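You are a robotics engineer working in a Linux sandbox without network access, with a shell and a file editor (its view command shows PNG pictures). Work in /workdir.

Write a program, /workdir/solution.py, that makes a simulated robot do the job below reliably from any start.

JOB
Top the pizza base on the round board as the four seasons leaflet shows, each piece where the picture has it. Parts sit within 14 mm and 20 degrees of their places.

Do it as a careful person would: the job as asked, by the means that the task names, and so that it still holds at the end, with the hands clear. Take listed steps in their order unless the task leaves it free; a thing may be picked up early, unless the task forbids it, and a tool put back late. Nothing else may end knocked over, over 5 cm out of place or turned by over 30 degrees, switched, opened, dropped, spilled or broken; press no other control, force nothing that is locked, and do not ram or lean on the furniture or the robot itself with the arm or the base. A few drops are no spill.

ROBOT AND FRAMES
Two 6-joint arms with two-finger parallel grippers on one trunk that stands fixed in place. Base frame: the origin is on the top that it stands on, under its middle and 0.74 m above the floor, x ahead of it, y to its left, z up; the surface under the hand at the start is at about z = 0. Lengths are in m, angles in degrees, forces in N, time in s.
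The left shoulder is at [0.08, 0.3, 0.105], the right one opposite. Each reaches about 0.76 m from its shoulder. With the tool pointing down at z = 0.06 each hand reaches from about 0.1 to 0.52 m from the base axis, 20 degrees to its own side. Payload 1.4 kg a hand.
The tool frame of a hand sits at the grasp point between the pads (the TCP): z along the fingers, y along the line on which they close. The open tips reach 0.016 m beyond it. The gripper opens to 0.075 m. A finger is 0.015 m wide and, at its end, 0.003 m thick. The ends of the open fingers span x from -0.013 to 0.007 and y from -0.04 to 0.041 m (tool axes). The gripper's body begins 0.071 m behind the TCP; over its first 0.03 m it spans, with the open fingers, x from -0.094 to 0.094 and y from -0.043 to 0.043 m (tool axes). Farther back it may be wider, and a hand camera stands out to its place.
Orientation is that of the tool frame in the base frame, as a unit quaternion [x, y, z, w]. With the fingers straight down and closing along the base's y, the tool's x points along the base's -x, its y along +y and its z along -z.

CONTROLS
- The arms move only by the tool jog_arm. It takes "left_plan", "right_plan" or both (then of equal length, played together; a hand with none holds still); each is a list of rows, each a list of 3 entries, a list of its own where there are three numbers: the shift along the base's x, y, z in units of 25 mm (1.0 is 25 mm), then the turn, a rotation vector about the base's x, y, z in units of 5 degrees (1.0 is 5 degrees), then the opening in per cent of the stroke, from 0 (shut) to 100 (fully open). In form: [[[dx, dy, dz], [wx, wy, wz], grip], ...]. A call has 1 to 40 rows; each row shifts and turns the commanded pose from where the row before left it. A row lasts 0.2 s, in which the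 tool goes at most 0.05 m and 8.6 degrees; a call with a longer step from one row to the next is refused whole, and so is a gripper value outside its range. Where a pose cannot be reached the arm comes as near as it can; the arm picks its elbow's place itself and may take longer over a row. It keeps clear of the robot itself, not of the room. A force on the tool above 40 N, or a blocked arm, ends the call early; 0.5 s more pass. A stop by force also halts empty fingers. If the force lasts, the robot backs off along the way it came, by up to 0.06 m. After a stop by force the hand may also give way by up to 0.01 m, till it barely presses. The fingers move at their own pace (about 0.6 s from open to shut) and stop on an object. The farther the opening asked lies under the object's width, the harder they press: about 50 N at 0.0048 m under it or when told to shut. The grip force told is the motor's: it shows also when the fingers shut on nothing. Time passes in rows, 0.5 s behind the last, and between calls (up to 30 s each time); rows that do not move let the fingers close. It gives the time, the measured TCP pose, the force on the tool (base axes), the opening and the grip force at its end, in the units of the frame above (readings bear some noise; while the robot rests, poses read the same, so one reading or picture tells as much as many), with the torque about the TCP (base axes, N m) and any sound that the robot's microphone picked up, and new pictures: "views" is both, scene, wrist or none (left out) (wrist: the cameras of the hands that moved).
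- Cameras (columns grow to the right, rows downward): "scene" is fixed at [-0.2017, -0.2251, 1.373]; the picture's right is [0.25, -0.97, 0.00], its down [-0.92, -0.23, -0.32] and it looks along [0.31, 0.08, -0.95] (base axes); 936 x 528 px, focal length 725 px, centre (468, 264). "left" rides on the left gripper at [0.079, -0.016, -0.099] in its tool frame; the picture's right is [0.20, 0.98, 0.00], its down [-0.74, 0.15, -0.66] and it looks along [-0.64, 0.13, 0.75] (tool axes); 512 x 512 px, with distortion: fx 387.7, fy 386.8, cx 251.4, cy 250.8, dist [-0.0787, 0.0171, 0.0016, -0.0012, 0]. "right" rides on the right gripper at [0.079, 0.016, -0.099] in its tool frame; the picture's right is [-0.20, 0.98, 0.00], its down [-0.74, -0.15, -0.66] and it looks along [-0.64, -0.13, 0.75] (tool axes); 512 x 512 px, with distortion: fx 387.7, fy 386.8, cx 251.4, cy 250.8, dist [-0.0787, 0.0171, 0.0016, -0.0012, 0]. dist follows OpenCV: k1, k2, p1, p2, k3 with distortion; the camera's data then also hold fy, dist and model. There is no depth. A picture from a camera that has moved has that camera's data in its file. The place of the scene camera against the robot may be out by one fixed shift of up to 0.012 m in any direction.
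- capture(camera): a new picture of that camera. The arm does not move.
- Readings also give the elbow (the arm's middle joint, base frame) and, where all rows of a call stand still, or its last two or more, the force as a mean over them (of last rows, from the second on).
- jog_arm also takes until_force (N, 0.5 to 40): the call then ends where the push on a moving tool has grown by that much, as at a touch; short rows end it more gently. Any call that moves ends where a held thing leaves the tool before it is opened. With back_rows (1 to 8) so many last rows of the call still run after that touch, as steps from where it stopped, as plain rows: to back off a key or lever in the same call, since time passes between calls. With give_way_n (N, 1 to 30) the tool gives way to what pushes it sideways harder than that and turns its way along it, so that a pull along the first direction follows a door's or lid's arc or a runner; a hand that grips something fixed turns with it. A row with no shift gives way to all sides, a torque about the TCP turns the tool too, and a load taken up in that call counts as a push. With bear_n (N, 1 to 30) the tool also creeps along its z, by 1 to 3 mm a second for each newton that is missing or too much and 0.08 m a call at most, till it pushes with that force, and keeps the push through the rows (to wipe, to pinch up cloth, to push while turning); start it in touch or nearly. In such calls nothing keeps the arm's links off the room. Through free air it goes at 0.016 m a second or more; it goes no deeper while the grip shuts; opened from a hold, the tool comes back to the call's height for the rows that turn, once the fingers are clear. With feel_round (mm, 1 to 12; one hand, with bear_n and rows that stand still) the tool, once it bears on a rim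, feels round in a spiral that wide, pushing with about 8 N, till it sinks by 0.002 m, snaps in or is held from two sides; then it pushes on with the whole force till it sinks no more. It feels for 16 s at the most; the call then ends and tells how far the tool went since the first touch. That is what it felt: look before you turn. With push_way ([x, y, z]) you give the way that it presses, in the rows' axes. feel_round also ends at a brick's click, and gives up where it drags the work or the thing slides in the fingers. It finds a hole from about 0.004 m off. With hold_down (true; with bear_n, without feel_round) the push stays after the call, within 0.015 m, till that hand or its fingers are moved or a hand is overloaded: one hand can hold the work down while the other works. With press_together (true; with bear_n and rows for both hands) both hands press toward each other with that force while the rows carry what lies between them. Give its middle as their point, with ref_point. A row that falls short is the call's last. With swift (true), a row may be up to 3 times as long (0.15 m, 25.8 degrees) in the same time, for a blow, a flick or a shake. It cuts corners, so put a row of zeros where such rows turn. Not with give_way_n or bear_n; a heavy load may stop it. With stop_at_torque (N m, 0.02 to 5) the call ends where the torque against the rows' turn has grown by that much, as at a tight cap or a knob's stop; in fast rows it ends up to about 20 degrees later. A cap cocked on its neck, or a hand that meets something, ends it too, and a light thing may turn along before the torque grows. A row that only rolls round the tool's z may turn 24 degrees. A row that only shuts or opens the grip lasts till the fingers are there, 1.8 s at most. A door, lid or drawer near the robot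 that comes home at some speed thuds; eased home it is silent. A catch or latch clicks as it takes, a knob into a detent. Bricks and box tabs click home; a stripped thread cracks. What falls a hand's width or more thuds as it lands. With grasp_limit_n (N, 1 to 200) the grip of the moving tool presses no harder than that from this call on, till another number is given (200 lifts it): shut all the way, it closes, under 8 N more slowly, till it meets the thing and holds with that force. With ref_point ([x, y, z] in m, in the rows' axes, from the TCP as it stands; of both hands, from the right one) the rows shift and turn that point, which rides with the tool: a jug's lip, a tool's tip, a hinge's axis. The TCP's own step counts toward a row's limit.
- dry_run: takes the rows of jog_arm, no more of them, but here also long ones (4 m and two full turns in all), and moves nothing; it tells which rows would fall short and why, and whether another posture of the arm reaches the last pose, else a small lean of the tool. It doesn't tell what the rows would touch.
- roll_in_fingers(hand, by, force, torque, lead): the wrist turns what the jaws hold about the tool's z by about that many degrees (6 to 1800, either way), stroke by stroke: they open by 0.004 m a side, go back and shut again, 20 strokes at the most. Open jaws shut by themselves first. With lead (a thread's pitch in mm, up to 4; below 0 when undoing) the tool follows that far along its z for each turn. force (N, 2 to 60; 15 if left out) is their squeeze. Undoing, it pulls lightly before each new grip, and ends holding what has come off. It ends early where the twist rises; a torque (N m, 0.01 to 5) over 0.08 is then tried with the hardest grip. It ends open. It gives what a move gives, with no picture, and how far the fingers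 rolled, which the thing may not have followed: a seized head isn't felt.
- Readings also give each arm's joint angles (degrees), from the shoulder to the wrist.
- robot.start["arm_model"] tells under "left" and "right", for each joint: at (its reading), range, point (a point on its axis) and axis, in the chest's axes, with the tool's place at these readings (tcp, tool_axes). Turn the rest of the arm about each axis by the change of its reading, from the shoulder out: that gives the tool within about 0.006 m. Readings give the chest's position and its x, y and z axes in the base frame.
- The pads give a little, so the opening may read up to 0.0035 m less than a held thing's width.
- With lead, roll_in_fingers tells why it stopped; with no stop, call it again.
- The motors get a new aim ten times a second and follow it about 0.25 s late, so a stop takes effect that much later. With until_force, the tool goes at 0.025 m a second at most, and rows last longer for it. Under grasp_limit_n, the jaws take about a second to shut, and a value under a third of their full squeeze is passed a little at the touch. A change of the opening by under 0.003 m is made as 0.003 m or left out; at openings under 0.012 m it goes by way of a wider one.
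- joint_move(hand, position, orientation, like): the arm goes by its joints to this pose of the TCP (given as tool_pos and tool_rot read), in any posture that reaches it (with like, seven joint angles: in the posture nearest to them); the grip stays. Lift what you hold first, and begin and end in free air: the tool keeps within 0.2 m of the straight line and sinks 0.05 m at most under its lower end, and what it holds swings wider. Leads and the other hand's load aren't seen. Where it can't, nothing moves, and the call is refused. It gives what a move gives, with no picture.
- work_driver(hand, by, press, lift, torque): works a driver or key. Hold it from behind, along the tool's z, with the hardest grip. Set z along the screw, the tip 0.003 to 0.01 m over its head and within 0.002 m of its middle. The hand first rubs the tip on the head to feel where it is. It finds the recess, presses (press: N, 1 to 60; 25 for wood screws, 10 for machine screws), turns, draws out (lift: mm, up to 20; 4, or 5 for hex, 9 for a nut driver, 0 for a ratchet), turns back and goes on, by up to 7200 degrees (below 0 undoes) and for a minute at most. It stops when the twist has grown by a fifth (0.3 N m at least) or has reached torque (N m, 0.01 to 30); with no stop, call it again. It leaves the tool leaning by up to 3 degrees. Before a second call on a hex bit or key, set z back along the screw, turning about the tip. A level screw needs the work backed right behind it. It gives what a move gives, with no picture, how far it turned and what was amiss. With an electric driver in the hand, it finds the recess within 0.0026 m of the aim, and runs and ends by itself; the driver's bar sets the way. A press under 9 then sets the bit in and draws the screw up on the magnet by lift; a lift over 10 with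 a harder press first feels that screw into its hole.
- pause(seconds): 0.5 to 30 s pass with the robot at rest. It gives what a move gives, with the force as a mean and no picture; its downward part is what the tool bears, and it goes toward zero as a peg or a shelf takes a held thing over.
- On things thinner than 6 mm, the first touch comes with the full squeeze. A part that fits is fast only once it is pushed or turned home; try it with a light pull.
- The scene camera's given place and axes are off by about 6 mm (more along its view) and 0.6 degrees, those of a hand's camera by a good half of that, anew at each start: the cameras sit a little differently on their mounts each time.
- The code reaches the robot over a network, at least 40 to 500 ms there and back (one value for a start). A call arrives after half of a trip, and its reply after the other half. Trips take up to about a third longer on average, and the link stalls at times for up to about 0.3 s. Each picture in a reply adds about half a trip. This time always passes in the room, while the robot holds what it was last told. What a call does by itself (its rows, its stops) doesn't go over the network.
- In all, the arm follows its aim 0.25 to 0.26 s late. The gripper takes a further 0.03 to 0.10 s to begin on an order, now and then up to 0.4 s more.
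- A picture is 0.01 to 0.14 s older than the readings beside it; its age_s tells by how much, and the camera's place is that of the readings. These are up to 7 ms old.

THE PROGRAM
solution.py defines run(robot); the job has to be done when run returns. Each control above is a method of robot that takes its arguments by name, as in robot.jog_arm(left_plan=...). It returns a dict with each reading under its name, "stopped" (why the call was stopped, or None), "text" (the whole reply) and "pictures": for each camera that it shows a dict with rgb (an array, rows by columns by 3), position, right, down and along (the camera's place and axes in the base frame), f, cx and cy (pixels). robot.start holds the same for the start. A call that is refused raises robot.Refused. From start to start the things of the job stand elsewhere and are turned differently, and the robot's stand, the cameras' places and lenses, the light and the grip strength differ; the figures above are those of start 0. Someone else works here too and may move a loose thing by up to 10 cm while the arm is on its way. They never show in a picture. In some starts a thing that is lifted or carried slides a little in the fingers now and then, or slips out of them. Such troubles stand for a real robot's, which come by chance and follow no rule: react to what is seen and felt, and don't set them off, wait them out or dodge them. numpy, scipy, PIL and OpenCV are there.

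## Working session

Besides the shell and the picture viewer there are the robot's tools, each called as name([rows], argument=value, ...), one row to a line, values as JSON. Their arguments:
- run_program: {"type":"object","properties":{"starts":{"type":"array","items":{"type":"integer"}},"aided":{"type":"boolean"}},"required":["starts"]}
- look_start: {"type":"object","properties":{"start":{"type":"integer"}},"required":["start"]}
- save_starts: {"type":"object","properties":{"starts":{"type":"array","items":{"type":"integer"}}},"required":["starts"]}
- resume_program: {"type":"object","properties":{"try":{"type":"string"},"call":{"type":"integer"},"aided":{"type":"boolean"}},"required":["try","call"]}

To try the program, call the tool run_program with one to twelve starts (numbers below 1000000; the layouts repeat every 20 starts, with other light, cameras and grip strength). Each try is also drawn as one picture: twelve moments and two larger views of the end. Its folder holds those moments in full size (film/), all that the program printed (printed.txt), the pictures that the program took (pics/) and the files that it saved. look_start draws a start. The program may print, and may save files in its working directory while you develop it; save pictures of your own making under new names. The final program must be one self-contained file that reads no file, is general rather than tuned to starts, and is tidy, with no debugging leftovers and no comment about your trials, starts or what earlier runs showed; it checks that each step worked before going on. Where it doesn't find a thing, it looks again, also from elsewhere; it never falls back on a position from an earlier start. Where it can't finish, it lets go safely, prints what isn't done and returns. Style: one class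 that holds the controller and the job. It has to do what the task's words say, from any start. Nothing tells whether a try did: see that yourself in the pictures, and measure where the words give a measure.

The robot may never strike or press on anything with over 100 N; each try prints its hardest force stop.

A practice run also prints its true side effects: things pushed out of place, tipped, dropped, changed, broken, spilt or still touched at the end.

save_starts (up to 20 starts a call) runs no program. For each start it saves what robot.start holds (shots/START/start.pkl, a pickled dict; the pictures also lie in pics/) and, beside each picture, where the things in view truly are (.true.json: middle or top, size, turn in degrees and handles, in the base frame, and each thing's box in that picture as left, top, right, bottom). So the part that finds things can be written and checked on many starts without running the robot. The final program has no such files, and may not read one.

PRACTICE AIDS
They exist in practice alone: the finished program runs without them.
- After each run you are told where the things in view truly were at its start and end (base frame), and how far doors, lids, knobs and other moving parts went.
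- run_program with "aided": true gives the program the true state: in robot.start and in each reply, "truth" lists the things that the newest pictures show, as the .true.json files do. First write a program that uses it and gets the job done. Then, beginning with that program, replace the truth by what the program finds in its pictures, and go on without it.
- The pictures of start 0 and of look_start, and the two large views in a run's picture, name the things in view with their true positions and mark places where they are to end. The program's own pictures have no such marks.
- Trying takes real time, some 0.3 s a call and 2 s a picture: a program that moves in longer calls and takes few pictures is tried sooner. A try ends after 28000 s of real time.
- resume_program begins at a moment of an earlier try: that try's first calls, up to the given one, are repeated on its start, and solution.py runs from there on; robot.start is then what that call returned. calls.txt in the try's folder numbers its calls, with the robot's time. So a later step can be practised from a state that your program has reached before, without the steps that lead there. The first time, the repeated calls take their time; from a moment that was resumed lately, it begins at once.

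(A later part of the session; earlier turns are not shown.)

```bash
    features = [speckles(*sauce_texture(view, middle), middle) for view in views]
    links = []
    for pair in combinations(range(len(views)), 2):
        match = match_speckles(features[pair[0]], features[pair[1]], 0.006)
        if match is not None:
            first, second = match.places
            some = np.linspace(0, len(first) - 1, 10).astype(int)
            links += [link(views, pair, both, SAUCE_Z) for both in zip(first[some], second[some])]
    return links


def piece_links(views, floor):
    found = [[piece for piece in find_pieces(view, floor) if piece.sure] for view in views]
    return [link(views, pair, (one.spot, other.spot), one.spot[2] + SHAPES[one.kind].height / 2)
            for pair in combinations(range(len(views)), 2)
            for one, other in product(found[pair[0]], found[pair[1]])
            if one.kind == other.kind and distance(one.spot, other.spot) < 0.015]


def adjust(arms, views, links):
    """Both arms' errors, such that linked rays meet on their planes and the fingertips fit."""
    first, second, out, back, height = map(np.array, zip(*links))
    joints, tools, mounts, hands = (np.array([getattr(view, name) for view in views])
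                                    for name in ("joints", "read_tool", "read_mount", "hand"))
    size = len(arms) * len(ARM_ERROR)

    def residuals(guess):
        play = guess[size:].reshape(-1, 6) * PLAY
        cameras, tip_misses = tools @ rigid(play[:, :3], play[:, 3:]) @ mounts, []
        for (hand, arm), error in zip(arms.items(), guess[:size].reshape(len(arms), -1) * ARM_ERROR):
            own, view = hands == hand, arm.tips.view
            cameras[own] = correction(arm.chain, error, joints[own]) @ cameras[own] @ remount(error)
            tips = project(view, tip_points(view.gap), view.read_mount @ remount(error))
            tip_misses.append((tips - arm.tips.pixels).ravel())
        points = on_plane(cameras[first], out, height) - cameras[second, :3, 3]
        local = np.einsum("nji,nj->ni", cameras[second, :3, :3], points)
        miss = (local[:, :2] / local[:, 2:] - back[:, :2]).ravel() / 0.004
        return np.concatenate([guess, miss / (1 + (miss / 2) ** 2) ** 0.25] + tip_misses)

    fit = least_squares(residuals, np.zeros(size + 6 * len(views)), ftol=1e-4, max_nfev=30)
    return fit.x[:size].reshape(len(arms), -1) * ARM_ERROR


# ------------------------------------------------------------------ the job

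class PizzaTopper:
    """Calibrates both arms on the pizza, then brings piece after piece to its place."""

    def __init__(self, robot):
        self.robot, self.reading = robot, robot.start
        self.arms = {hand: make_arm(robot.start["arm_model"][hand], robot.start["chest position"])
                     for hand in HANDS}
        self.middle, self.turn = None, 0.0  # how the pizza lies
        self.sauce = None                   # its speckles, in its own frame
        self.leaflet_x = np.inf             # the foot of the leaflet, which leans back from there
        self.pieces = []                    # the pieces, as last seen
        self.homes = []                     # the pieces, as they lay at first
        self.last_known = {}                # for each kind, where a piece last went missing

    # -------------------------------------------------------------- moving

    def read_pose(self, hand):
        turn = Rotation.from_quat(self.reading[hand + "_tool_rot"]).as_rotvec()
        return rigid(self.reading[hand + "_tool_pos"], turn)

    def read_joints(self, hand):
        return np.radians(self.reading[hand + "_joint angles"])[JOINTS]

    def gap(self, hand):
        return self.reading[hand + "_finger_gap"]

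    def stance(self, hand):
        """Where the tool truly is."""
        arm = self.arms[hand]
        return stance_of(correction(arm.chain, arm.error, self.read_joints(hand)[None])[0] @ self.read_pose(hand))

    def reachable(self, hand, stances):
        """Which stances the arm reaches with the gripper's body clear of the leaflet."""
        poses = tool_poses(stances)
        body = apply(poses, BODY)
        clear = (body[..., 0] - 0.5 * body[..., 2]).max(1) < self.leaflet_x
        return inverse(self.arms[hand], poses)[1] & clear

    def within_reach(self, hand, stances):
        """The stances, drawn in towards the arm's foot (or out from it) as far as is needed."""
        stances, foot = np.array(stances), self.arms[hand].foot
        ways = unit(stances[:, :2] - foot) * np.where(distance(stances, foot) > 0.25, -1, 1)[:, None]
        out = np.ones(len(stances), bool)
        for _ in range(40):
            out[out] = ~self.reachable(hand, stances[out])
            if not out.any():
                break
            stances[out, :2] += 0.008 * ways[out]
        return stances

    def path_to(self, hand, goal, pace):
        """Stances, pace (m) apart at most, that swing round the arm's foot to the goal."""
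        foot, ends = self.arms[hand].foot, np.array([self.stance(hand), goal])
        swing = bearing(ends[:, :2] - foot)
        polar = np.c_[distance(ends, foot), swing, ends[:, 2], wrap(ends[:, 3] - swing), ends[:, 4]]
        change = polar[1] - polar[0]
        length = np.linalg.norm(change[:3] * [1, polar[:, 0].max(), 1])
        turn = np.hypot(change[1] + change[3], change[4])
        count = int(max(length / pace, turn / np.radians(7.5))) + 1
        reach, swing, z, yaw, tilt = (polar[0] + np.linspace(0, 1, count + 1)[1:, None] * change).T
        path = np.c_[foot + reach[:, None] * heading(swing), z, swing + yaw, tilt]
        if count > 1 and distance(*ends) > 0.02:
            path[:-1] = self.within_reach(hand, path[:-1])
        return path

    def jog(self, hand, steps, **options):
        """Runs steps of shift and turn, then lets the arm settle; False if it was stopped."""
        grip = 100 * self.arms[hand].opening / STROKE
        rows = [[(step[:3] / 0.025).tolist(), (np.degrees(step[3:]) / 5).tolist(), grip]
                for step in np.vstack([steps, np.zeros((2, 6))])]
        self.reading = self.robot.jog_arm(**{hand + "_plan": rows}, **options)
        return not self.reading["stopped"]

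    def move(self, hand, goal, pace=0.03, **options):
        """Brings the true tool to a stance; False if the move was stopped."""
        arm, poses = self.arms[hand], tool_poses(self.path_to(hand, goal, pace))
        poses = np.linalg.inv(correction(arm.chain, arm.error, inverse(arm, poses)[0])) @ poses
        steps = difference(np.concatenate([self.read_pose(hand)[None], poses[:-1]]), poses)
        parts = (np.linalg.norm(steps.reshape(-1, 2, 3), axis=2) / [0.048, 0.148]).max(1).astype(int) + 1
        steps = np.repeat(steps / parts[:, None], parts, 0)
        return all(self.jog(hand, steps[first:first + 38], **options) for first in range(0, len(steps), 38))

    def lower(self, hand, goal):
        """Comes down to a stance in stages, each of which makes up for the lag of the last."""
        for height in (0.028, 0.004):
            if not self.move(hand, raised(goal, height), 0.012, until_force=TOUCH_FORCE):
                return False
        for _ in range(3):
            self.move(hand, goal, until_force=TOUCH_FORCE)
            miss = self.stance(hand) - goal
            if self.reading["stopped"] or (abs(miss[2]) < 0.0008 and np.hypot(*miss[:2]) < 0.002):
                break
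        return np.linalg.norm(miss[:3]) < 0.005

    def rise(self, hand):
        """Goes straight up till the fingertips, and a piece in them, clear all toppings."""
        stance = self.stance(hand)
        short = CARRY_Z + 0.02 - stance[2]
        return short < 0.006 or self.move(hand, raised(stance, short), 0.012)

    def set_fingers(self, hand, opening):
        self.arms[hand].opening = opening
        self.jog(hand, np.zeros((1, 6)), grasp_limit_n=GRIP_FORCE)

    def park(self, hand):
        """Takes a hand out of the other's way, to its own side."""
        foot = self.arms[hand].foot
        swing = np.sign(foot[1]) * np.radians(15)
        goal = np.r_[foot + 0.2 * heading(swing), 0.12, swing, np.radians(10)]
        if distance(self.stance(hand), goal) > 0.03:
            self.rise(hand)
            self.move(hand, goal)

    def take_over(self, hand):
        self.park(HANDS[1 - HANDS.index(hand)])
        self.rise(hand)

    # -------------------------------------------------------------- looking

    def picture(self, hand):
        """A picture of the hand's camera, with all that is needed to measure in it."""
        shot, tool = self.robot.capture(camera=hand)["pictures"][hand], self.read_pose(hand)
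        axes = np.transpose([shot["right"], shot["down"], shot["along"]])
        camera = rigid(shot["position"], Rotation.from_matrix(axes).as_rotvec())
        view = Record(hand=hand, rgb=smooth(shot["rgb"].astype(np.float32), 0.8), dist=shot["dist"],
                      lens=np.array([[shot["f"], 0, shot["cx"]], [0, shot["fy"], shot["cy"]], [0, 0, 1]]),
                      gap=self.gap(hand), joints=self.read_joints(hand),
                      read_tool=tool, read_mount=np.linalg.inv(tool) @ camera)
        return self.correct_view(view)

    def correct_view(self, view):
        arm = self.arms[view.hand]
        view.mount = view.read_mount @ remount(arm.error)
        view.camera = correction(arm.chain, arm.error, view.joints[None])[0] @ view.read_tool @ view.mount
        view.free = free_mask(view, 5 if arm.error.any() else 20)
        return view

    def go_and_see(self, hand, point, height=0.1, turn=0.0, tilt=15.0):
        """A picture of a point of the table, turned by some degrees from the arm's own direction."""
        self.take_over(hand)
        yaw = bearing(point[:2] - self.arms[hand].foot) + np.radians(turn)
        place = point[:2] - heading(yaw) * height * np.tan(np.radians(tilt + 8))
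        self.arms[hand].opening = STROKE
        self.move(hand, self.within_reach(hand, [np.r_[place, height, yaw, np.radians(tilt)]])[0])
        return self.picture(hand)

    def nearer_hand(self, point):
        return min(HANDS, key=lambda hand: distance(point, self.arms[hand].foot))

    def on_pizza(self, points):
        return distance(points, self.middle) < PIZZA_RADIUS

    def floor(self, points):
        return np.where(self.on_pizza(points), SAUCE_Z, TRAY_Z)

    def find_pizza(self):
        """Sweeps the table, from its middle outwards, till a disc of sauce shows."""
        for hand in HANDS:
            foot, views = self.arms[hand].foot, []
            for reach, swing in product((0.4, 0.25), np.radians([35, 10, 60, -15, -40])):
                point = foot + reach * heading(-np.sign(foot[1]) * swing)
                views.append(self.go_and_see(hand, point, 0.13, tilt=20))
                middle, share = find_sauce(views, (0.35, 0.0), 0.6, 0.005)
                if share > 0.55:
                    self.middle, self.leaflet_x = middle, middle[0] + PIZZA_RADIUS - 0.01
                    return
        raise RuntimeError("no pizza base was found")

    def survey(self, hand):
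        """Overlapping pictures of the pizza and of the table on the hand's side of it."""
        arm = self.arms[hand]
        side, inward = np.sign(arm.foot[1]), unit(arm.foot - self.middle)
        views = []
        for shift in (0.0, 0.04):
            views += [self.go_and_see(hand, self.middle + (back + shift) * inward, height, turn * side, tilt)
                      for back, height, turn, tilt in PIZZA_LOOKS]
            arm.tips = find_tips(views)
            if arm.tips is not None:
                return views + [self.go_and_see(hand, self.middle + [x, y * side], height, turn * side, tilt)
                                for x, y, height, turn, tilt in TRAY_LOOKS]
        raise RuntimeError(f"the {hand} fingertips can't be made out")

    def calibrate(self):
        """Finds the arms' errors, then the pizza's middle, its speckles and the pieces."""
        views = [view for hand in HANDS for view in self.survey(hand)]
        links = sauce_links(views, self.middle)
        if {views[number].hand for one in links for number in one[:2]} != set(HANDS):
            raise RuntimeError("the pictures of the pizza don't match each other")
        self.fit_arms(views, links)
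        self.fit_arms(views, links + piece_links(views, self.floor))
        self.middle = find_sauce(views, self.middle, 0.2, 0.001)[0]
        self.leaflet_x = self.middle[0] + PIZZA_RADIUS - 0.005
        texture, seen = sum(np.array(sauce_texture(view, self.middle)) for view in views)
        self.sauce = speckles(texture / np.maximum(seen, 1), seen, np.zeros(2))
        for view in views:
            self.note_pieces(view)
        self.homes = [Record(kind=piece.kind, spot=piece.spot.copy()) for piece in self.pieces]

    def fit_arms(self, views, links):
        for arm, error in zip(self.arms.values(), adjust(self.arms, views, links)):
            arm.error = error
        for view in views:
            self.correct_view(view)

    def follow_pizza(self, view):
        """Finds the pizza anew by its speckles; what lies on it goes along."""
        if distance(view.camera[:3, 3], self.middle) > 0.3:
            return
        match = match_speckles(self.sauce, speckles(*sauce_texture(view, self.middle), self.middle), 0.002)
        if match is not None:
            middle, turn = match.motion[:, 2], bearing(match.motion[:, 0])
            for piece in self.pieces:
                if self.on_pizza(piece.spot):
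                    out = piece.spot[:2] - self.middle
                    piece.spot[:2] = middle + np.hypot(*out) * heading(bearing(out) + turn - self.turn)
                    piece.spot[3] += turn - self.turn
            self.middle, self.turn = middle, turn

    def forget(self, piece):
        self.pieces = [other for other in self.pieces if other is not piece]
        self.last_known[piece.kind] = piece.spot[:2]

    def note_pieces(self, view):
        """Brings the list of pieces up to date with a view; gives the pieces that it shows."""
        shown = []
        for new in find_pieces(view, self.floor):
            old = next((piece for piece in self.pieces if room_beside(piece, new.spot) < 0.005), None)
            if old is None and new.sure:
                self.pieces.append(new)
                shown.append(new)
            elif old is not None:
                if new.sure and new.range < max(old.range, CLOSE_SIGHT):
                    vars(old).update(vars(new))
                shown.append(old)
        for piece in self.pieces:
            if all(piece is not other for other in shown) and in_plain_sight(view, piece):
                self.forget(piece)
        return shown

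    def take_in(self, view):
        self.follow_pizza(view)
        return self.note_pieces(view)

    def of_kind(self, kind):
        return [piece for piece in self.pieces if piece.kind == kind]

    def search(self, kind):
        """Looks round, first where a piece of this kind went missing, till none is missing."""
        grid = [self.middle + [x, y] for x in (-0.18, -0.06, 0.06) for y in np.arange(-0.42, 0.43, 0.12)]
        start = self.last_known.get(kind, self.middle)
        grid.sort(key=lambda point: distance(point, start))
        looks = [(start, turn) for turn in (0, 50, -50)] + [(point, 0) for point in grid]
        for point, turn in looks:
            self.take_in(self.go_and_see(self.nearer_hand(point), point, turn=turn))
            if len(self.of_kind(kind)) >= len(RECIPE[kind]):
                return True
        return False

    def review(self):
        """Looks closely at each quarter of the pizza."""
        for x, y in ((0.055, -0.055), (-0.055, -0.055), (-0.055, 0.055), (0.055, 0.055)):
            point = self.on_base(x, y, 0.0)
            self.take_in(self.go_and_see(self.nearer_hand(point), point, height=0.095, tilt=12))

    # -------------------------------------------------------------- planning

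    def on_base(self, x, y, yaw):
        """The spot for a place on the pizza, as the pizza now lies."""
        place = self.middle + x * heading(self.turn) + y * heading(self.turn + np.pi / 2)
        return np.r_[place, SAUCE_Z, yaw + self.turn]

    def sits_on(self, piece, place):
        spot = self.on_base(*place)
        straight = not SHAPES[piece.kind].length or abs(wrap(piece.spot[3] - spot[3], np.pi)) < STRAIGHT_ENOUGH
        return straight and distance(piece.spot, spot) < NEAR_ENOUGH

    def open_places(self, kind):
        return [place for place in RECIPE[kind]
                if not any(self.sits_on(piece, place) for piece in self.of_kind(kind))]

    def clearance(self, stances, gap, spot):
        """Least room between the gripper and the crust or any piece but one at the spot."""
        corners = finger_sections(gap)
        corners = np.concatenate([corners[:, :3], (corners[:, :2] + corners[:, 1:3]) / 2], 1)
        points = apply(tool_poses(stances), np.vstack([corners.reshape(-1, 3), BODY]))
        radius = distance(points, self.middle)
        room = np.max([SAUCE_RADIUS - radius, radius - BOARD_RADIUS, points[..., 2] - CRUST_Z], 0)
        for piece in self.pieces:
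            if room_beside(piece, spot) > 0.003:
                above = points[..., 2] - piece.spot[2] - SHAPES[piece.kind].height
                room = np.minimum(room, np.maximum(room_beside(piece, points), above))
        return room.min(1)

    def grips(self, kind, spot):
        """For each hand and tilt, the cost and the yaw of the best way to hold a piece at a spot."""
        form, costs, best_yaws = SHAPES[kind], [], []
        for hand, arm in self.arms.items():
            swing = bearing(spot[:2] - arm.foot)
            yaws = spot[3] + np.array([0, np.pi]) if form.length else swing + np.radians(np.arange(-105, 106, 15))
            stances = grip_stance(kind, spot, yaws, TILTS[:, None]).reshape(-1, 5)
            room = self.clearance(stances, 2 * form.radius + 0.01, spot)
            cost = (stances[:, 4] / 0.3) ** 2 + wrap(stances[:, 3] - swing) ** 2 + 6 * np.exp(-room / 0.004)
            able = self.reachable(hand, stances) & self.reachable(hand, raised(stances, CARRY_Z - spot[2]))
            cost = np.where(able, cost, np.inf).reshape(len(TILTS), -1)
            costs.append(cost.min(1))
            best_yaws.append(yaws[cost.argmin(1)])
        return Record(spot=spot.copy(), costs=np.array(costs), yaws=np.array(best_yaws))

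    @staticmethod
    def best_carry(piece, start, end, place=None):
        """The hand, tilt and yaws that best join two sets of grips; the piece stays level."""
        costs = start.costs + end.costs
        best = np.unravel_index(costs.argmin(), costs.shape)
        return Record(piece=piece, cost=costs[best], hand=HANDS[best[0]], tilt=TILTS[best[1]],
                      take=start.yaws[best], put=end.yaws[best], spot=end.spot, place=place)

    def spare_grips(self, kind):
        """Grips at the free spots where a piece may wait: on a tray or, failing that, on the pizza."""
        spots = [home.spot for home in self.homes if SHAPES[home.kind].length >= SHAPES[kind].length]
        yaws = (0, np.pi / 2) if SHAPES[kind].length else (0,)
        spots += [self.on_base(x, y, yaw) for x, y, yaw in product((-0.058, 0.058), (-0.058, 0.058), yaws)]
        spare = [self.grips(kind, spot) for spot in spots
                 if not any(overlaps(piece, kind, spot, 0.008) for piece in self.pieces)]
        for grips in spare:
            grips.costs += 4 * self.on_pizza(grips.spot)
        return spare

    def carry_aside(self, piece, end=None):
        """A carry to a free spot, from which the piece can go on to the end grips if given."""
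        start, options = self.grips(piece.kind, piece.spot), []
        for stop in self.spare_grips(piece.kind):
            options.append(self.best_carry(piece, start, stop))
            options[-1].cost += 0 if end is None else self.best_carry(piece, stop, end).cost
        carry = min(options, key=lambda option: option.cost, default=None)
        return carry if carry is not None and np.isfinite(carry.cost) else None

    def next_carry(self, kind):
        """Shares the loose pieces of a kind out among its open places and picks what to do first."""
        places = self.open_places(kind)
        loose = [piece for piece in self.of_kind(kind)
                 if not any(self.sits_on(piece, place) for place in RECIPE[kind])]
        if not loose:
            return None
        starts = [self.grips(kind, piece.spot) for piece in loose]
        ends = [self.grips(kind, self.on_base(*place)) for place in places]
        carries = [[self.best_carry(piece, start, end, place) for end, place in zip(ends, places)]
                   for piece, start in zip(loose, starts)]
        costs = [[min(carry.cost, 100) + 40 * distance(carry.piece.spot, carry.spot) ** 0.5 for carry in row]
                 for row in carries]
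        row, column = min(zip(*linear_sum_assignment(costs)), key=lambda pair: (
            not self.on_pizza(loose[pair[0]].spot), np.isinf(carries[pair[0]][pair[1]].cost), pair[1]))
        carry = carries[row][column]
        for other in self.pieces:
            if other is not carry.piece and overlaps(other, kind, carry.spot, 0.001):
                return self.carry_aside(other)
        return carry if np.isfinite(carry.cost) else self.carry_aside(carry.piece, ends[column])

    # -------------------------------------------------------------- handling

    def holds(self, hand):
        return abs(self.gap(hand) - 2 * SHAPES[self.arms[hand].held].radius) < 0.007

    def pick(self, carry):
        """Takes a piece up; False if it isn't where it was seen or doesn't stay in the fingers."""
        hand, piece, arm = carry.hand, carry.piece, self.arms[carry.hand]
        kind, form, planned = piece.kind, SHAPES[piece.kind], piece.spot.copy()
        self.take_over(hand)
        arm.opening = 2 * form.radius + 0.014
        if not self.move(hand, raised(grip_stance(kind, planned, carry.take, carry.tilt), CARRY_Z - planned[2])):
            return False
        if all(piece is not shown for shown in self.take_in(self.picture(hand))):
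            self.forget(piece)
            return False
        turned = wrap(piece.spot[3] - planned[3], np.pi) if form.length else 0.0
        if piece.kind != kind or distance(piece.spot, planned) > 0.012 or abs(turned) > 0.2:
            return False
        if not self.lower(hand, grip_stance(kind, piece.spot, carry.take + turned, carry.tilt)):
            return False
        self.set_fingers(hand, 0.0)
        arm.held = kind
        self.forget(piece)
        return self.holds(hand) and self.rise(hand) and self.holds(hand)

    def put(self, carry):
        """Sets the held piece down, level, where the carry ends."""
        hand, kind, spot = carry.hand, carry.piece.kind, carry.spot
        self.move(hand, raised(grip_stance(kind, spot, carry.put, carry.tilt), CARRY_Z - spot[2]))
        if not self.holds(hand):
            return
        if carry.place is not None:
            self.follow_pizza(self.picture(hand))
            spot = self.on_base(*carry.place)
        self.lower(hand, grip_stance(kind, spot, carry.put + spot[3] - carry.spot[3], carry.tilt))

    def let_go(self, hand):
        """Opens the fingers just enough to clear what they hold, and lifts them away."""
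        arm = self.arms[hand]
        if arm.held:
            self.last_known[arm.held] = self.stance(hand)[:2]
            self.set_fingers(hand, max(self.gap(hand), 2 * SHAPES[arm.held].radius) + 0.009)
            arm.held = None
        self.rise(hand)

    def bring(self, carry):
        """One try at a carry, and a look at what came of it."""
        if self.pick(carry):
            self.put(carry)
        touched = self.arms[carry.hand].held is not None
        self.let_go(carry.hand)
        if touched:
            self.take_in(self.picture(carry.hand))

    # -------------------------------------------------------------- the recipe

    def lay(self, kind):
        """Works on one step of the leaflet till each of its places is seen to be filled."""
        findable = True
        for _ in range(8 + 3 * len(RECIPE[kind])):
            if findable and len(self.of_kind(kind)) < len(RECIPE[kind]):
                findable = self.search(kind)
            if not self.open_places(kind):
                return
            carry = self.next_carry(kind)
            if carry is None:
                break
            self.bring(carry)
        if self.open_places(kind):
            raise RuntimeError(f"no way was found to lay all of the {kind}")

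    def undone(self):
        return [kind for kind in RECIPE if self.middle is None or self.open_places(kind)]

    def run(self):
        try:
            self.find_pizza()
            self.calibrate()
            for _ in range(3):
                for kind in self.undone():
                    self.lay(kind)
                self.review()
                if not self.undone():
                    break
        except (RuntimeError, self.robot.Refused) as trouble:
            print("Stopped:", trouble)
        for hand in HANDS:
            self.let_go(hand)
            self.park(hand)
        print("Not done: " + ", ".join(self.undone()) if self.undone() else "The pizza is topped.")


def run(robot):
    PizzaTopper(robot).run()
E
cat > tail.py <<'E'


# ---- dev only
import sys, time, traceback
sys.path.insert(0,'/workdir/dev')
from rec import Rec
np.set_printoptions(linewidth=200,suppress=True,precision=1)
class Dev(PizzaTopper):
    def truth(s): return [t for t in s.robot.log[-1][2].get('truth',[])]
    def calibrate(s):
        t=time.process_time();super().calibrate();say=s.robot.say;s.mid0=s.middle.copy()
        say('cal',s.middle*1e3,len(s.sauce.places),'cpu',round(time.process_time()-t),{k:len(s.of_kind(k)) for k in RECIPE})
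        for h in HANDS:
            x=s.arms[h].error;E=[]
            for p in s.pieces:
                for t in s.robot.start.get('truth',[]):
                    if distance(np.array(t['centre']),p.spot)<.025 and (p.spot[1]>s.middle[1])==(h=='left'): E.append((p.spot[:2]-t['centre'][:2])*1e3)
            say(' ',h,np.degrees(x[OFFSETS]),np.degrees(x[SAG]),x[FOOT]*1e3,x[MOUNT]*1e3,'err',np.mean(E,0) if E else '',np.std(E,0) if E else '')
    def forget(s,p):
        if sys._getframe(1).f_code.co_name=='note_pieces' or not any(a.held for a in s.arms.values()): s.robot.say('  FORGET',p.kind,p.spot[:2]*1e3)
        super().forget(p)
    def search(s,k):
        s.robot.say('  SEARCH',k);r=super().search(k);s.robot.say('  searched',r);return r
    def pick(s,c):
        r=super().pick(c)
        if not r: s.robot.say('  PICK FAILED',s.gap(c.hand),s.arms[c.hand].held)
        return r
    def lower(s,h,g):
        r=super().lower(h,g)
        if not r: s.robot.say('  LOWER FAILED',(s.stance(h)-g)*1e3)
        return r
    def bring(s,c):
        i=len(s.robot.log);sp=c.piece.spot.copy();super().bring(c)
        w=s.on_base(*c.place) if c.place else c.spot
        n=[p for p in s.pieces if distance(p.spot,w)<0.025]
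        s.robot.say(f'[{i}]',c.piece.kind,c.hand,'RELAY' if c.place is None else '',(sp[:2]*1e3).round(),round(c.cost,1),np.degrees([c.tilt,wrap(c.take),wrap(c.put)]).round(),'->',*[f"{p.kind[:4]} {(p.spot-w)[:2]*1e3} {p.score:.2f}" for p in n],*[f"tilt {t['tilt']}" for t in s.truth() if t.get('tilt')])
def run(robot):
    r=Rec(robot);J=Dev(r)
    try: J.run()
    except Exception: r.say(traceback.format_exc())
    r.say('END',J.undone(),J.middle*1e3,round(np.degrees(J.turn),1),len(J.pieces),'cpu',round(time.process_time()))
    r.save(errors={h:J.arms[h].error for h in HANDS},middle=getattr(J,'mid0',J.middle),end=(J.middle,J.turn,[(p.kind,p.spot) for p in J.pieces]))
E
cat > off.py <<'E'
"""offline helpers"""
import pickle, sys, glob, os
from core import *
from mont import mont
np.set_printoptions(linewidth=200,suppress=True,precision=2)
NAME={'mozz':'mozzarella','yell':'pepper','toma':'tomato','cour':'courgette','mush':'mushroom','blac':'olive'}
def load_run(d):
    d=glob.glob(f'/workdir/runs/{d}')[0];D=pickle.load(open(d+'/log.pkl','rb'));D['dir']=d;D['pics']=sorted(glob.glob(d+'/pics/*.png'),key=lambda f:int(os.path.basename(f).split('_')[0]))[2:];return D
def rgb_of(D,i): return cv2.imread(D['pics'][D['log'][i][2]['npic']])[...,::-1].copy()
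def show(D,idx,out='../tmp/a.png',cols=4,size=480): mont([rgb_of(D,i) for i in idx],out,cols,size,idx)
def caps(D,a=0,b=10**6): return [i for i,(n,k,r) in enumerate(D['log']) if n=='capture' and a<=i<=b]
class Fake:
    def __init__(s,D): s.D=D;s.start=D['log'][0][2];s.i=0
    def capture(s,camera):
        r=dict(s.D['log'][s.i][2]);r['pictures']={camera:dict(r['pictures'][camera],rgb=rgb_of(s.D,s.i))};return r
def job_of(D,cal=True):
    J=PizzaTopper(Fake(D));J.middle=D['middle']
    if cal:
        for h in HANDS: J.arms[h].error=D['errors'][h]
    return J
def view_at(J,i):
    L=J.robot.D['log'];J.robot.i=i;j=i
    while L[j][0]=='capture': j-=1
    J.reading=L[j][2];v=J.picture(L[i][1]['camera']);v.i=i;v.truth=L[i][2].get('truth',[]);v.raw=rgb_of(J.robot.D,i);return v
E
cat > build.sh <<'E'
cd /workdir/dev && cat core.py tail.py > ../solution.py && python -c "
import sys; sys.path.insert(0,'/workdir'); import solution"
E
sh build.sh; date
```

```text
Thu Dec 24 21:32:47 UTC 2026
```

run_program(starts=[0,13,18,4], aided=true)

```text
start 0: the program ran to its end; ended at 704 s after 416 calls; force stops 0; side effects: none; picture: runs/008_start0/film.png
truly, at the start (base frame, m): mozzarella ball middle [0.199, -0.42, 0.017], turned -91.0 degrees; yellow pepper strip middle [0.21, 0.273, 0.01], turned -90.0 degrees; yellow pepper strip middle [0.21, 0.157, 0.01], turned -90.0 degrees; yellow pepper strip middle [0.265, 0.273, 0.01], turned -90.0 degrees; yellow pepper strip middle [0.265, 0.157, 0.01], turned -90.0 degrees; tomato half middle [0.425, 0.29, 0.014], turned -90.0 degrees; tomato half middle [0.425, 0.215, 0.014], turned -90.0 degrees; tomato half middle [0.425, 0.14, 0.014], turned -90.0 degrees; courgette round middle [0.39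, -0.347, 0.012], turned -91.0 degrees; courgette round middle [0.389, -0.422, 0.012], turned -91.0 degrees; courgette round middle [0.388, -0.497, 0.012], turned -91.0 degrees; mushroom cap middle [0.345, 0.29, 0.013], turned -90.0 degrees; mushroom cap middle [0.345, 0.215, 0.013], turned -90.0 degrees; mushroom cap middle [0.345, 0.14, 0.013], turned -90.0 degrees; black olive middle [0.29, -0.392, 0.015], turned -91.0 degrees; black olive middle [0.289, -0.45, 0.015], turned -91.0 degrees
truly, at the end (base frame, m): mozzarella ball middle [0.342, -0.101, 0.031], turned -16.0 degrees; yellow pepper strip middle [0.265, -0.1, 0.024], turned 1.0 degrees; yellow pepper strip middle [0.343, -0.177, 0.024], turned -89.0 degrees; yellow pepper strip middle [0.342, -0.024, 0.024], turned -89.0 degrees; yellow pepper strip middle [0.417, -0.1, 0.024], turned -180.0 degrees; tomato half middle [0.384, -0.058, 0.028], turned -136.0 degrees; tomato half middle [0.433, -0.054, 0.028], turned -92.0 degrees; tomato half middle [0.387, -0.009, 0.028], turned -170.0 degrees; courgette round middle [0.389, -0.193, 0.025], turned -124.0 degrees; courgette round middle [0.387, -0.142, 0.025], turned -31.0 degrees; courgette round middle [0.435, -0.146, 0.025], turned -83.0 degrees; mushroom cap middle [0.247, -0.054, 0.027], turned -118.0 degrees; mushroom cap middle [0.299, -0.059, 0.027], turned -129.0 degrees; mushroom cap middle [0.296, -0.007, 0.027], turned -128.0 degrees; black olive middle [0.308, -0.178, 0.028], turned -72.0 degrees; black olive middle [0.264, -0.18, 0.028], turned -41.0 degrees
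The pizza is topped.

start 13: the program ran to its end; ended at 657 s after 389 calls; force stops 0; side effects: none; picture: runs/008_start13/film.png
truly, at the start (base frame, m): mozzarella ball middle [0.246, -0.534, 0.017], turned -76.0 degrees; yellow pepper strip middle [0.259, 0.231, 0.01], turned -91.0 degrees; yellow pepper strip middle [0.257, 0.115, 0.01], turned -91.0 degrees; yellow pepper strip middle [0.314, 0.231, 0.01], turned -91.0 degrees; yellow pepper strip middle [0.312, 0.115, 0.01], turned -91.0 degrees; tomato half middle [0.474, 0.246, 0.014], turned -91.0 degrees; tomato half middle [0.473, 0.171, 0.014], turned -91.0 degrees; tomato half middle [0.472, 0.096, 0.014], turned -91.0 degrees; courgette round middle [0.412, -0.415, 0.012], turned -76.0 degrees; courgette round middle [0.43, -0.488, 0.012], turned -76.0 degrees; courgette round middle [0.448, -0.561, 0.012], turned -76.0 degrees; mushroom cap middle [0.394, 0.247, 0.013], turned -91.0 degrees; mushroom cap middle [0.393, 0.172, 0.013], turned -91.0 degrees; mushroom cap middle [0.392, 0.097, 0.013], turned -91.0 degrees; black olive middle [0.312, -0.428, 0.015], turned -76.0 degrees; black olive middle [0.326, -0.484, 0.015], turned -76.0 degrees
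truly, at the end (base frame, m): mozzarella ball middle [0.391, -0.153, 0.03], turned 0.0 degrees; yellow pepper strip middle [0.315, -0.152, 0.023], turned 0.0 degrees; yellow pepper strip middle [0.393, -0.228, 0.023], turned -90.0 degrees; yellow pepper strip middle [0.393, -0.073, 0.024], turned -90.0 degrees; yellow pepper strip middle [0.47, -0.152, 0.023], turned 180.0 degrees; tomato half middle [0.435, -0.108, 0.027], turned -115.0 degrees; tomato half middle [0.488, -0.106, 0.027], turned -160.0 degrees; tomato half middle [0.44, -0.058, 0.027], turned -152.0 degrees; courgette round middle [0.439, -0.244, 0.025], turned -109.0 degrees; courgette round middle [0.434, -0.195, 0.025], turned -3.0 degrees; courgette round middle [0.484, -0.198, 0.025], turned -58.0 degrees; mushroom cap middle [0.295, -0.103, 0.026], turned -110.0 degrees; mushroom cap middle [0.35, -0.109, 0.026], turned -125.0 degrees; mushroom cap middle [0.345, -0.055, 0.026], turned -125.0 degrees; black olive middle [0.316, -0.23, 0.028], turned -18.0 degrees; black olive middle [0.357, -0.231, 0.028], turned -46.0 degrees
The pizza is topped.

start 18: the program ran to its end; ended at 630 s after 359 calls; force stops 0; side effects: seasons mushroom broken; picture: runs/008_start18/film.png
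truly, at the start (base frame, m): mozzarella ball middle [0.261, -0.285, 0.017], turned -84.0 degrees; yellow pepper strip middle [0.257, 0.457, 0.01], turned -89.0 degrees; yellow pepper strip middle [0.258, 0.341, 0.01], turned -89.0 degrees; yellow pepper strip middle [0.312, 0.457, 0.01], turned -89.0 degrees; yellow pepper strip middle [0.313, 0.341, 0.01], turned -89.0 degrees; tomato half middle [0.472, 0.476, 0.014], turned -89.0 degrees; tomato half middle [0.472, 0.401, 0.014], turned -89.0 degrees; tomato half middle [0.473, 0.326, 0.014], turned -89.0 degrees; courgette round middle [0.442, -0.19, 0.012], turned -84.0 degrees; courgette round middle [0.45, -0.265, 0.012], turned -84.0 degrees; courgette round middle [0.458, -0.339, 0.012], turned -84.0 degrees; mushroom cap middle [0.392, 0.475, 0.013], turned -89.0 degrees; mushroom cap middle [0.392, 0.4, 0.013], turned -89.0 degrees; mushroom cap middle [0.393, 0.325, 0.013], turned -89.0 degrees; black olive middle [0.342, -0.189, 0.015], turned -84.0 degrees; black olive middle [0.348, -0.246, 0.015], turned -84.0 degrees
truly, at the end (base frame, m): mozzarella ball middle [0.391, 0.048, 0.031], turned -42.0 degrees; yellow pepper strip middle [0.392, -0.025, 0.024], turned 90.0 degrees; yellow pepper strip middle [0.315, 0.05, 0.024], turned -180.0 degrees; yellow pepper strip middle [0.468, 0.05, 0.024], turned 180.0 degrees; yellow pepper strip middle [0.391, 0.125, 0.024], turned 90.0 degrees; tomato half middle [0.433, 0.093, 0.028], turned -157.0 degrees; tomato half middle [0.485, 0.097, 0.028], turned -83.0 degrees; tomato half middle [0.438, 0.143, 0.028], turned -40.0 degrees; courgette round middle [0.438, -0.043, 0.026], turned -6.0 degrees; courgette round middle [0.435, 0.007, 0.026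], turned -35.0 degrees; courgette round middle [0.483, 0.003, 0.026], turned -86.0 degrees; mushroom cap middle [0.297, 0.096, 0.027], turned -143.0 degrees; mushroom cap middle [0.347, 0.094, 0.027], turned -141.0 degrees; mushroom cap middle [0.344, 0.144, 0.027], turned -156.0 degrees; black olive middle [0.315, -0.028, 0.029], turned -58.0 degrees; black olive middle [0.356, -0.03, 0.029], turned -38.0 degrees
The pizza is topped.

start 4: the program ran to its end; ended at 628 s after 362 calls; force stops 0; side effects: none; picture: runs/008_start4/film.png
truly, at the start (base frame, m): mozzarella ball middle [0.25, -0.323, 0.017], turned -76.0 degrees; yellow pepper strip middle [0.256, 0.423, 0.01], turned -89.0 degrees; yellow pepper strip middle [0.258, 0.307, 0.01], turned -89.0 degrees; yellow pepper strip middle [0.311, 0.424, 0.01], turned -89.0 degrees; yellow pepper strip middle [0.313, 0.308, 0.01], turned -89.0 degrees; tomato half middle [0.47, 0.444, 0.014], turned -89.0 degrees; tomato half middle [0.472, 0.369, 0.014], turned -89.0 degrees; tomato half middle [0.473, 0.294, 0.014], turned -89.0 degrees; courgette round middle [0.416, -0.203, 0.012], turned -76.0 degrees; courgette round middle [0.434, -0.276, 0.012], turned -76.0 degrees; courgette round middle [0.453, -0.348, 0.012], turned -76.0 degrees; mushroom cap middle [0.39, 0.443, 0.013], turned -89.0 degrees; mushroom cap middle [0.392, 0.368, 0.013], turned -89.0 degrees; mushroom cap middle [0.393, 0.293, 0.013], turned -89.0 degrees; black olive middle [0.316, -0.216, 0.015], turned -76.0 degrees; black olive middle [0.33, -0.272, 0.015], turned -76.0 degrees
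truly, at the end (base frame, m): mozzarella ball middle [0.389, 0.046, 0.031], turned -22.0 degrees; yellow pepper strip middle [0.393, -0.027, 0.024], turned 90.0 degrees; yellow pepper strip middle [0.316, 0.049, 0.024], turned -180.0 degrees; yellow pepper strip middle [0.468, 0.049, 0.024], turned 180.0 degrees; yellow pepper strip middle [0.392, 0.126, 0.024], turned -90.0 degrees; tomato half middle [0.435, 0.092, 0.028], turned -152.0 degrees; tomato half middle [0.486, 0.096, 0.028], turned -79.0 degrees; tomato half middle [0.437, 0.141, 0.028], turned -35.0 degrees; courgette round middle [0.438, -0.043, 0.026], turned 4.0 degrees; courgette round middle [0.436, 0.008, 0.026], turned -25.0 degrees; courgette round middle [0.484, 0.005, 0.026], turned -63.0 degrees; mushroom cap middle [0.298, 0.095, 0.027], turned -138.0 degrees; mushroom cap middle [0.349, 0.093, 0.027], turned -137.0 degrees; mushroom cap middle [0.346, 0.142, 0.027], turned -146.0 degrees; black olive middle [0.314, -0.028, 0.029], turned -47.0 degrees; black olive middle [0.356, -0.03, 0.029], turned -67.0 degrees
The pizza is topped.
```

```bash
cd /workdir; for d in runs/008*; do echo == $d; cut -c1-190 $d/dev.txt; done
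```

```text
== runs/008_start0
60 cal [ 348. -103.] 795 cpu 26 {'mozzarella': 1, 'pepper': 4, 'tomato': 3, 'courgette': 3, 'mushroom': 3, 'olive': 4}
60   right [-0.2 -0.4  0.7 -0.2  0.9  3.1] [-0.   1.2 -0.2  0.9  0.1 -0. ] [  5.7  -1.3  -2.6  -1.1 -13.1   0. ] [-0.9 -0.9  1.3  7.9 -1.8  3.8] err [ 3.7 -1.7] [0.6 0.8]
60   left [ 0.1  0.6 -0.5 -3.  -1.   1.8] [ 0.   1.1 -0.2  0.5  0.2 -0. ] [ -5.7   1.3  -2.8   0.3 -14.3   0. ] [ 1.6 -1.2 -3.   7.6  2.6  2.3] err [ 7.8 -1.9] [0.9 1.3]
76 [61] mozzarella right  [ 204. -421.] 0.0 [  0. -40.  34.] -> mozz [1.5 0.9] 1.17
78   FORGET pepper [218.1 156.7]
93 [77] pepper right  [273. 157.] 2.0 [15. 89.  0.] -> pepp [3.4 0.6] 1.12
93   SEARCH pepper
134   searched True
150 [135] pepper right  [218. 156.] 2.1 [10. 89. 90.] -> pepp [0.5 0.6] 1.07
166 [151] pepper left  [219. 273.] 3.8 [ 10. -90.   0.] -> pepp [-0.5  1.7] 1.16
182 [167] pepper left  [273. 271.] 2.8 [  5. -91. -90.] -> pepp [1.4 1.5] 1.13
197 [183] tomato left  [432. 286.] 1.8 [ 15.  -2. -48.] -> toma [0.9 0.1] 1.10
215 [198] tomato left  [432. 213.] 5.5 [ 20. -13. -13.] -> toma [-4.6  8.3] 1.04
232 [216] tomato right  [438. -49.] 1.3 [ 5. 34. 32.] -> toma [-1.7 -0.2] 1.14
248 [233] tomato left  [432. 138.] 2.7 [  10.  -24. -103.] -> toma [ 0.  -1.9] 1.06
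265 [249] courgette right  [ 392. -424.] 0.5 [  0. -21.  40.] -> cour [2.  1.5] 1.16
282 [266] courgette right  [ 390. -499.] 1.2 [  0. -31. -23.] -> cour [-0.  -0.1] 1.18
297 [283] courgette right  [ 393. -349.] 2.4 [  0.  -8. -43.] -> cour [0.5 1.6] 1.18
314 [298] mushroom left  [354. 213.] 0.9 [  5. -16. -56.] -> mush [ 0.9 -0.3] 1.21
329 [315] mushroom left  [354. 289.] 0.9 [  0.  -2. -31.] -> mush [-1.2  1.1] 1.19
346 [330] mushroom left  [353. 138.] 0.5 [  0. -29. -67.] -> mush [0.7 0.7] 1.23
362 [347] olive right  [ 293. -451.] 0.7 [  0. -33.  18.] -> oliv [0.6 0.7] 1.06
377 [363] olive right  [ 292. -510.] 0.9 [  5. -42.  38.] -> oliv [0.1 0.2] 1.03
392 [378] olive right  [ 295. -335.] 0.5 [ 0. -8. 10.] -> oliv [1.2 1.1] 1.10
407 [393] olive right  [ 294. -394.] 1.3 [  5. -22.  30.] -> oliv [-0.5 -1.3] 1.11
416 END [] [ 347.9 -102. ] 0.0 18 cpu 61
== runs/008_start13
60 cal [ 391. -154.] 728 cpu 28 {'mozzarella': 1, 'pepper': 4, 'tomato': 3, 'courgette': 3, 'mushroom': 3, 'olive': 4}
60   right [-0.1 -0.5  0.6 -0.6  0.5  1.8] [ 0.   1.3 -0.7  0.5 -0.3 -0. ] [ -3.7  -0.6  -4.2  -1.3 -10.6  -0. ] [-4.2  3.2 -5.7  6.2 -2.3 -1.7] err [-2.5 -1.5] [0.8 0.7]
60   left [-0.2  0.6  0.2  1.  -1.3  1.6] [-0.   1.4 -0.1  1.4 -0.2 -0. ] [  3.7   0.6  -5.3   1.4 -27.5  -0. ] [ 2.3  3.1  5.9 -0.6  2.5  4.5] err [-0.9 -3.4] [0.7 0.6]
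76 [61] mozzarella right  [ 243. -536.] 0.0 [  0. -52.  24.] -> mozz [-0.2 -1.5] 1.21
89 STOPPED stopped in row 3 (right hand): the force on the tool changed by as much as was asked; the commanded pose now lies on the row's line, as far along as the tool got
92 [77] pepper right  [312. 112.] 1.1 [10. 90.  0.] -> pepp [ 1.7 -0.9] 1.13
109 [93] pepper right  [257. 113.] 2.7 [10. 90. 90.] -> pepp [0.8 0.2] 1.09
127 [110] pepper left  [258. 228.] 6.9 [ 25. -90.   0.] -> pepp [-1.  -0.7] 1.07
144 [128] pepper left  [313. 227.] 3.7 [ 15. -91. -90.] -> pepp [1.1 1.8] 1.07
162 [145] tomato left  [472. 242.] 4.6 [ 25.  -8. -33.] -> toma [0.1 0.4] 0.99
179 [163] tomato left  [470.  93.] 5.3 [ 20. -27. -89.] -> toma [ 1.7 -0.4] 0.95
195 [180] tomato left RELAY [472. 168.] 1.2 [  5. -18. -44.] -> toma [-0.5  2.4] 1.23
213 [196] tomato right  [256. 115.] 1.0 [10. 65. 24.] -> toma [ 1.3 -0.6] 1.16
230 [214] courgette right  [ 427. -489.] 0.6 [  0. -27.  46.] -> cour [-0.8 -1.1] 1.17
247 [231] courgette right  [ 446. -562.] 1.4 [ 10. -34. -17.] -> cour [-1.  -1.5] 1.17
262 [248] courgette right  [ 408. -417.] 1.9 [  5. -19. -52.] -> cour [0.2 0.9] 1.16
281 [263] mushroom left  [393. 168.] 2.0 [ 15. -22. -55.] -> mush [1.5 0.7] 0.90
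298 [282] mushroom left  [394. 244.] 1.3 [ 10. -10. -30.] -> mush [-2.8  1.9] 1.11
313 [299] mushroom left  [392.  92.] 0.6 [  5. -32. -67.] -> mush [-0.3  2.7] 1.13
331 [314] olive right  [ 352. -599.] 0.8 [  5. -46.  20.] -> oliv [ 1.  -0.9] 1.05
348 [332] olive right  [ 338. -543.] 1.1 [  0. -41.   9.] -> oliv [-1.5 -0.6] 1.09
365 [349] olive right  [ 325. -485.] 1.0 [  0. -35.  -2.] -> oliv [ 1.  -1.2] 1.08
380 [366] olive right  [ 309. -429.] 1.4 [  5. -27.  30.] -> oliv [ 1.4 -0.9] 1.08
389 END [] [ 391.6 -154.2] -0.2 18 cpu 56
== runs/008_start18
60 cal [393.  48.] 694 cpu 29 {'mozzarella': 1, 'pepper': 4, 'tomato': 3, 'courgette': 3, 'mushroom': 3, 'olive': 4}
60   right [-0.3  0.  -0.1 -0.  -0.1  0.4] [-0.   1.2 -0.4  0.8 -0.1  0. ] [ -0.5   0.8  -4.8  -4.  -13.3   0. ] [-2.7  0.2 -4.6  0.6 -0.7 -1.2] err [ 0.7 -1.5] [0.6 0.5]
60   left [-0.4 -0.1  1.  -1.2 -1.4 -0.7] [-0.   1.3 -0.6  1.  -0.2  0. ] [  0.5  -0.8  -2.3   3.9 -19.3  -0. ] [ 0.6 -1.5 -0.2 -3.2 -4.  -1.5] err [ 2.4 -2.1] [0.5 0.5]
75 [61] mozzarella right  [ 263. -286.] 0.7 [10.  4. 46.] -> mozz [ 0.8 -0.7] 1.19
93 [76] pepper left  [314. 456.] 2.1 [10. 91. -0.] -> pepp [ 4.4 -0.5] 1.15
108 [94] pepper left  [259. 455.] 2.2 [ 10.  91. -90.] -> pepp [0.3 1.1] 1.10
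123 [109] pepper left  [260. 339.] 2.5 [ 0. 91.  0.] -> pepp [-0.6  0.5] 1.16
138 [124] pepper left  [315. 339.] 3.2 [  0.  91. -90.] -> pepp [ 0.4 -0.9] 1.14
154 [139] tomato left  [474. 473.] 0.5 [  5.  23. -44.] -> toma [0.3 0.5] 1.08
169 [155] tomato left  [475. 398.] 1.8 [10. 13. 19.] -> toma [-0.4 -0.3] 1.10
184 [170] tomato left  [476. 323.] 2.5 [ 5.  3. 52.] -> toma [ 0.2 -0.6] 1.12
203 [185] courgette right  [ 450. -266.] 1.1 [10.  5. 54.] -> cour [ 0.5 -0.5] 1.13
220 [204] courgette right  [ 458. -341.] 3.9 [ 20.  -6. -10.] -> cour [-3.7  0.8] 1.16
236 [221] courgette right  [ 443. -194.] 2.2 [ 5. 16. 94.] -> cour [ 0.3 -1.1] 1.09
253 [237] mushroom left  [395. 398.] 1.0 [  5.  16. -36.] -> mush [-1.6  0.5] 1.08
269 [254] mushroom left  [394. 474.] 0.6 [  0.  28. -26.] -> mush [-1.2  0.7] 1.20
286 [270] mushroom left  [396. 323.] 0.7 [  0.   4. -59.] -> mush [-0.2  1. ] 1.22
303 [287] olive right  [ 355. -306.] 0.8 [ 5. -1. 46.] -> oliv [ 0.1 -1.7] 1.04
318 [304] olive right  [ 361. -363.] 0.7 [  0. -12.  81.] -> oliv [ 0.8 -0.8] 1.05
334 [319] olive right  [ 350. -248.] 1.0 [ 5. 10. 57.] -> oliv [ 0.1 -1.6] 1.05
349 [335] olive right  [ 343. -190.] 1.3 [ 5. 21. 47.] -> oliv [ 0.4 -0.9] 1.03
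359 END [] [393.1  48.7] 0.1 19 cpu 56
== runs/008_start4
60   FORGET olive [ 343.  -333.5]
60 cal [392.  45.] 781 cpu 28 {'mozzarella': 1, 'pepper': 4, 'tomato': 3, 'courgette': 3, 'mushroom': 3, 'olive': 4}
60   right [-0.4 -0.4  0.2 -3.   0.3 -3.1] [ 0.   1.3 -0.6  0.8 -0.1 -0. ] [-12.9   0.7  -2.1  -2.6  -6.5  -0. ] [-0.  -0.7 -3.5 -4.5  1.  -0.5] err [-1.4 -4.1] [1.1 0.6]
60   left [-1.1  0.2  0.4  2.6 -3.6  0.1] [-0.   1.  -0.3  0.8  0.1 -0. ] [ 12.9  -0.7  -4.7   3.5 -14.7   0. ] [ 1.8  2.  -6.7  5.2  1.4 -1.5] err [ 1.3 -5.3] [0.8 0.4]
79 [61] mozzarella right  [ 250. -326.] 1.5 [15. -8. 46.] -> mozz [-2.6 -3.6] 1.12
95 [80] pepper left  [313. 419.] 2.3 [10. 91.  0.] -> pepp [ 3.9 -1.3] 1.12
109 STOPPED stopped in row 3 (left hand): the force on the tool changed by as much as was asked; the commanded pose now lies on the row's line, as far along as the tool got
112 [96] pepper left  [258. 418.] 1.9 [  5.  90. -90.] -> pepp [ 0.7 -1.3] 1.10
128 [113] pepper left  [259. 302.] 3.1 [ 0. 91. -0.] -> pepp [ 0.3 -0.7] 1.14
143 [129] pepper left  [314. 303.] 3.6 [  0. -89. -90.] -> pepp [ 0.5 -0.1] 1.14
160 [144] tomato left  [472. 438.] 0.3 [  0.  19. -45.] -> toma [ 1.9 -0.7] 1.09
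176 [161] tomato left  [474. 364.] 1.5 [ 5.  9. 19.] -> toma [1.3 0.5] 1.12
193 [177] tomato left  [475. 289.] 2.5 [ 5. -1. 52.] -> toma [-0.5 -2. ] 1.08
212 [194] courgette right  [ 432. -280.] 1.9 [15.  3. 54.] -> cour [1.  0.6] 1.14
227 [213] courgette right  [ 450. -352.] 4.7 [20. -8.  5.] -> cour [0.7 0.3] 1.14
244 [228] courgette right  [ 413. -208.] 2.8 [10. 15. 94.] -> cour [-0.9 -0.3] 1.09
260 [245] mushroom left  [393. 362.] 0.9 [  0.  11. -36.] -> mush [-0.4  0.7] 1.16
275 [261] mushroom left  [392. 439.] 0.5 [  0.  23. -26.] -> mush [ 0.  -0.4] 1.17
290 [276] mushroom left  [394. 287.] 0.6 [  0.  -2. -59.] -> mush [ 0.7 -0.1] 1.22
306 [291] olive right  [ 394. -357.] 0.9 [ 5.  5. 46.] -> oliv [-2.1 -1.4] 1.09
322 [307] olive right  [ 358. -388.] 1.0 [  0. -16.  81.] -> oliv [-0.5 -0.9] 1.10
337 [323] olive right  [ 329. -276.] 0.8 [ 0.  5. 12.] -> oliv [-0.5 -1.2] 1.08
352 [338] olive right  [ 315. -220.] 1.3 [ 5. 18. 47.] -> oliv [-0.6 -0.2] 1.08
362 END [] [392.9  44.5] -0.0 18 cpu 54
```

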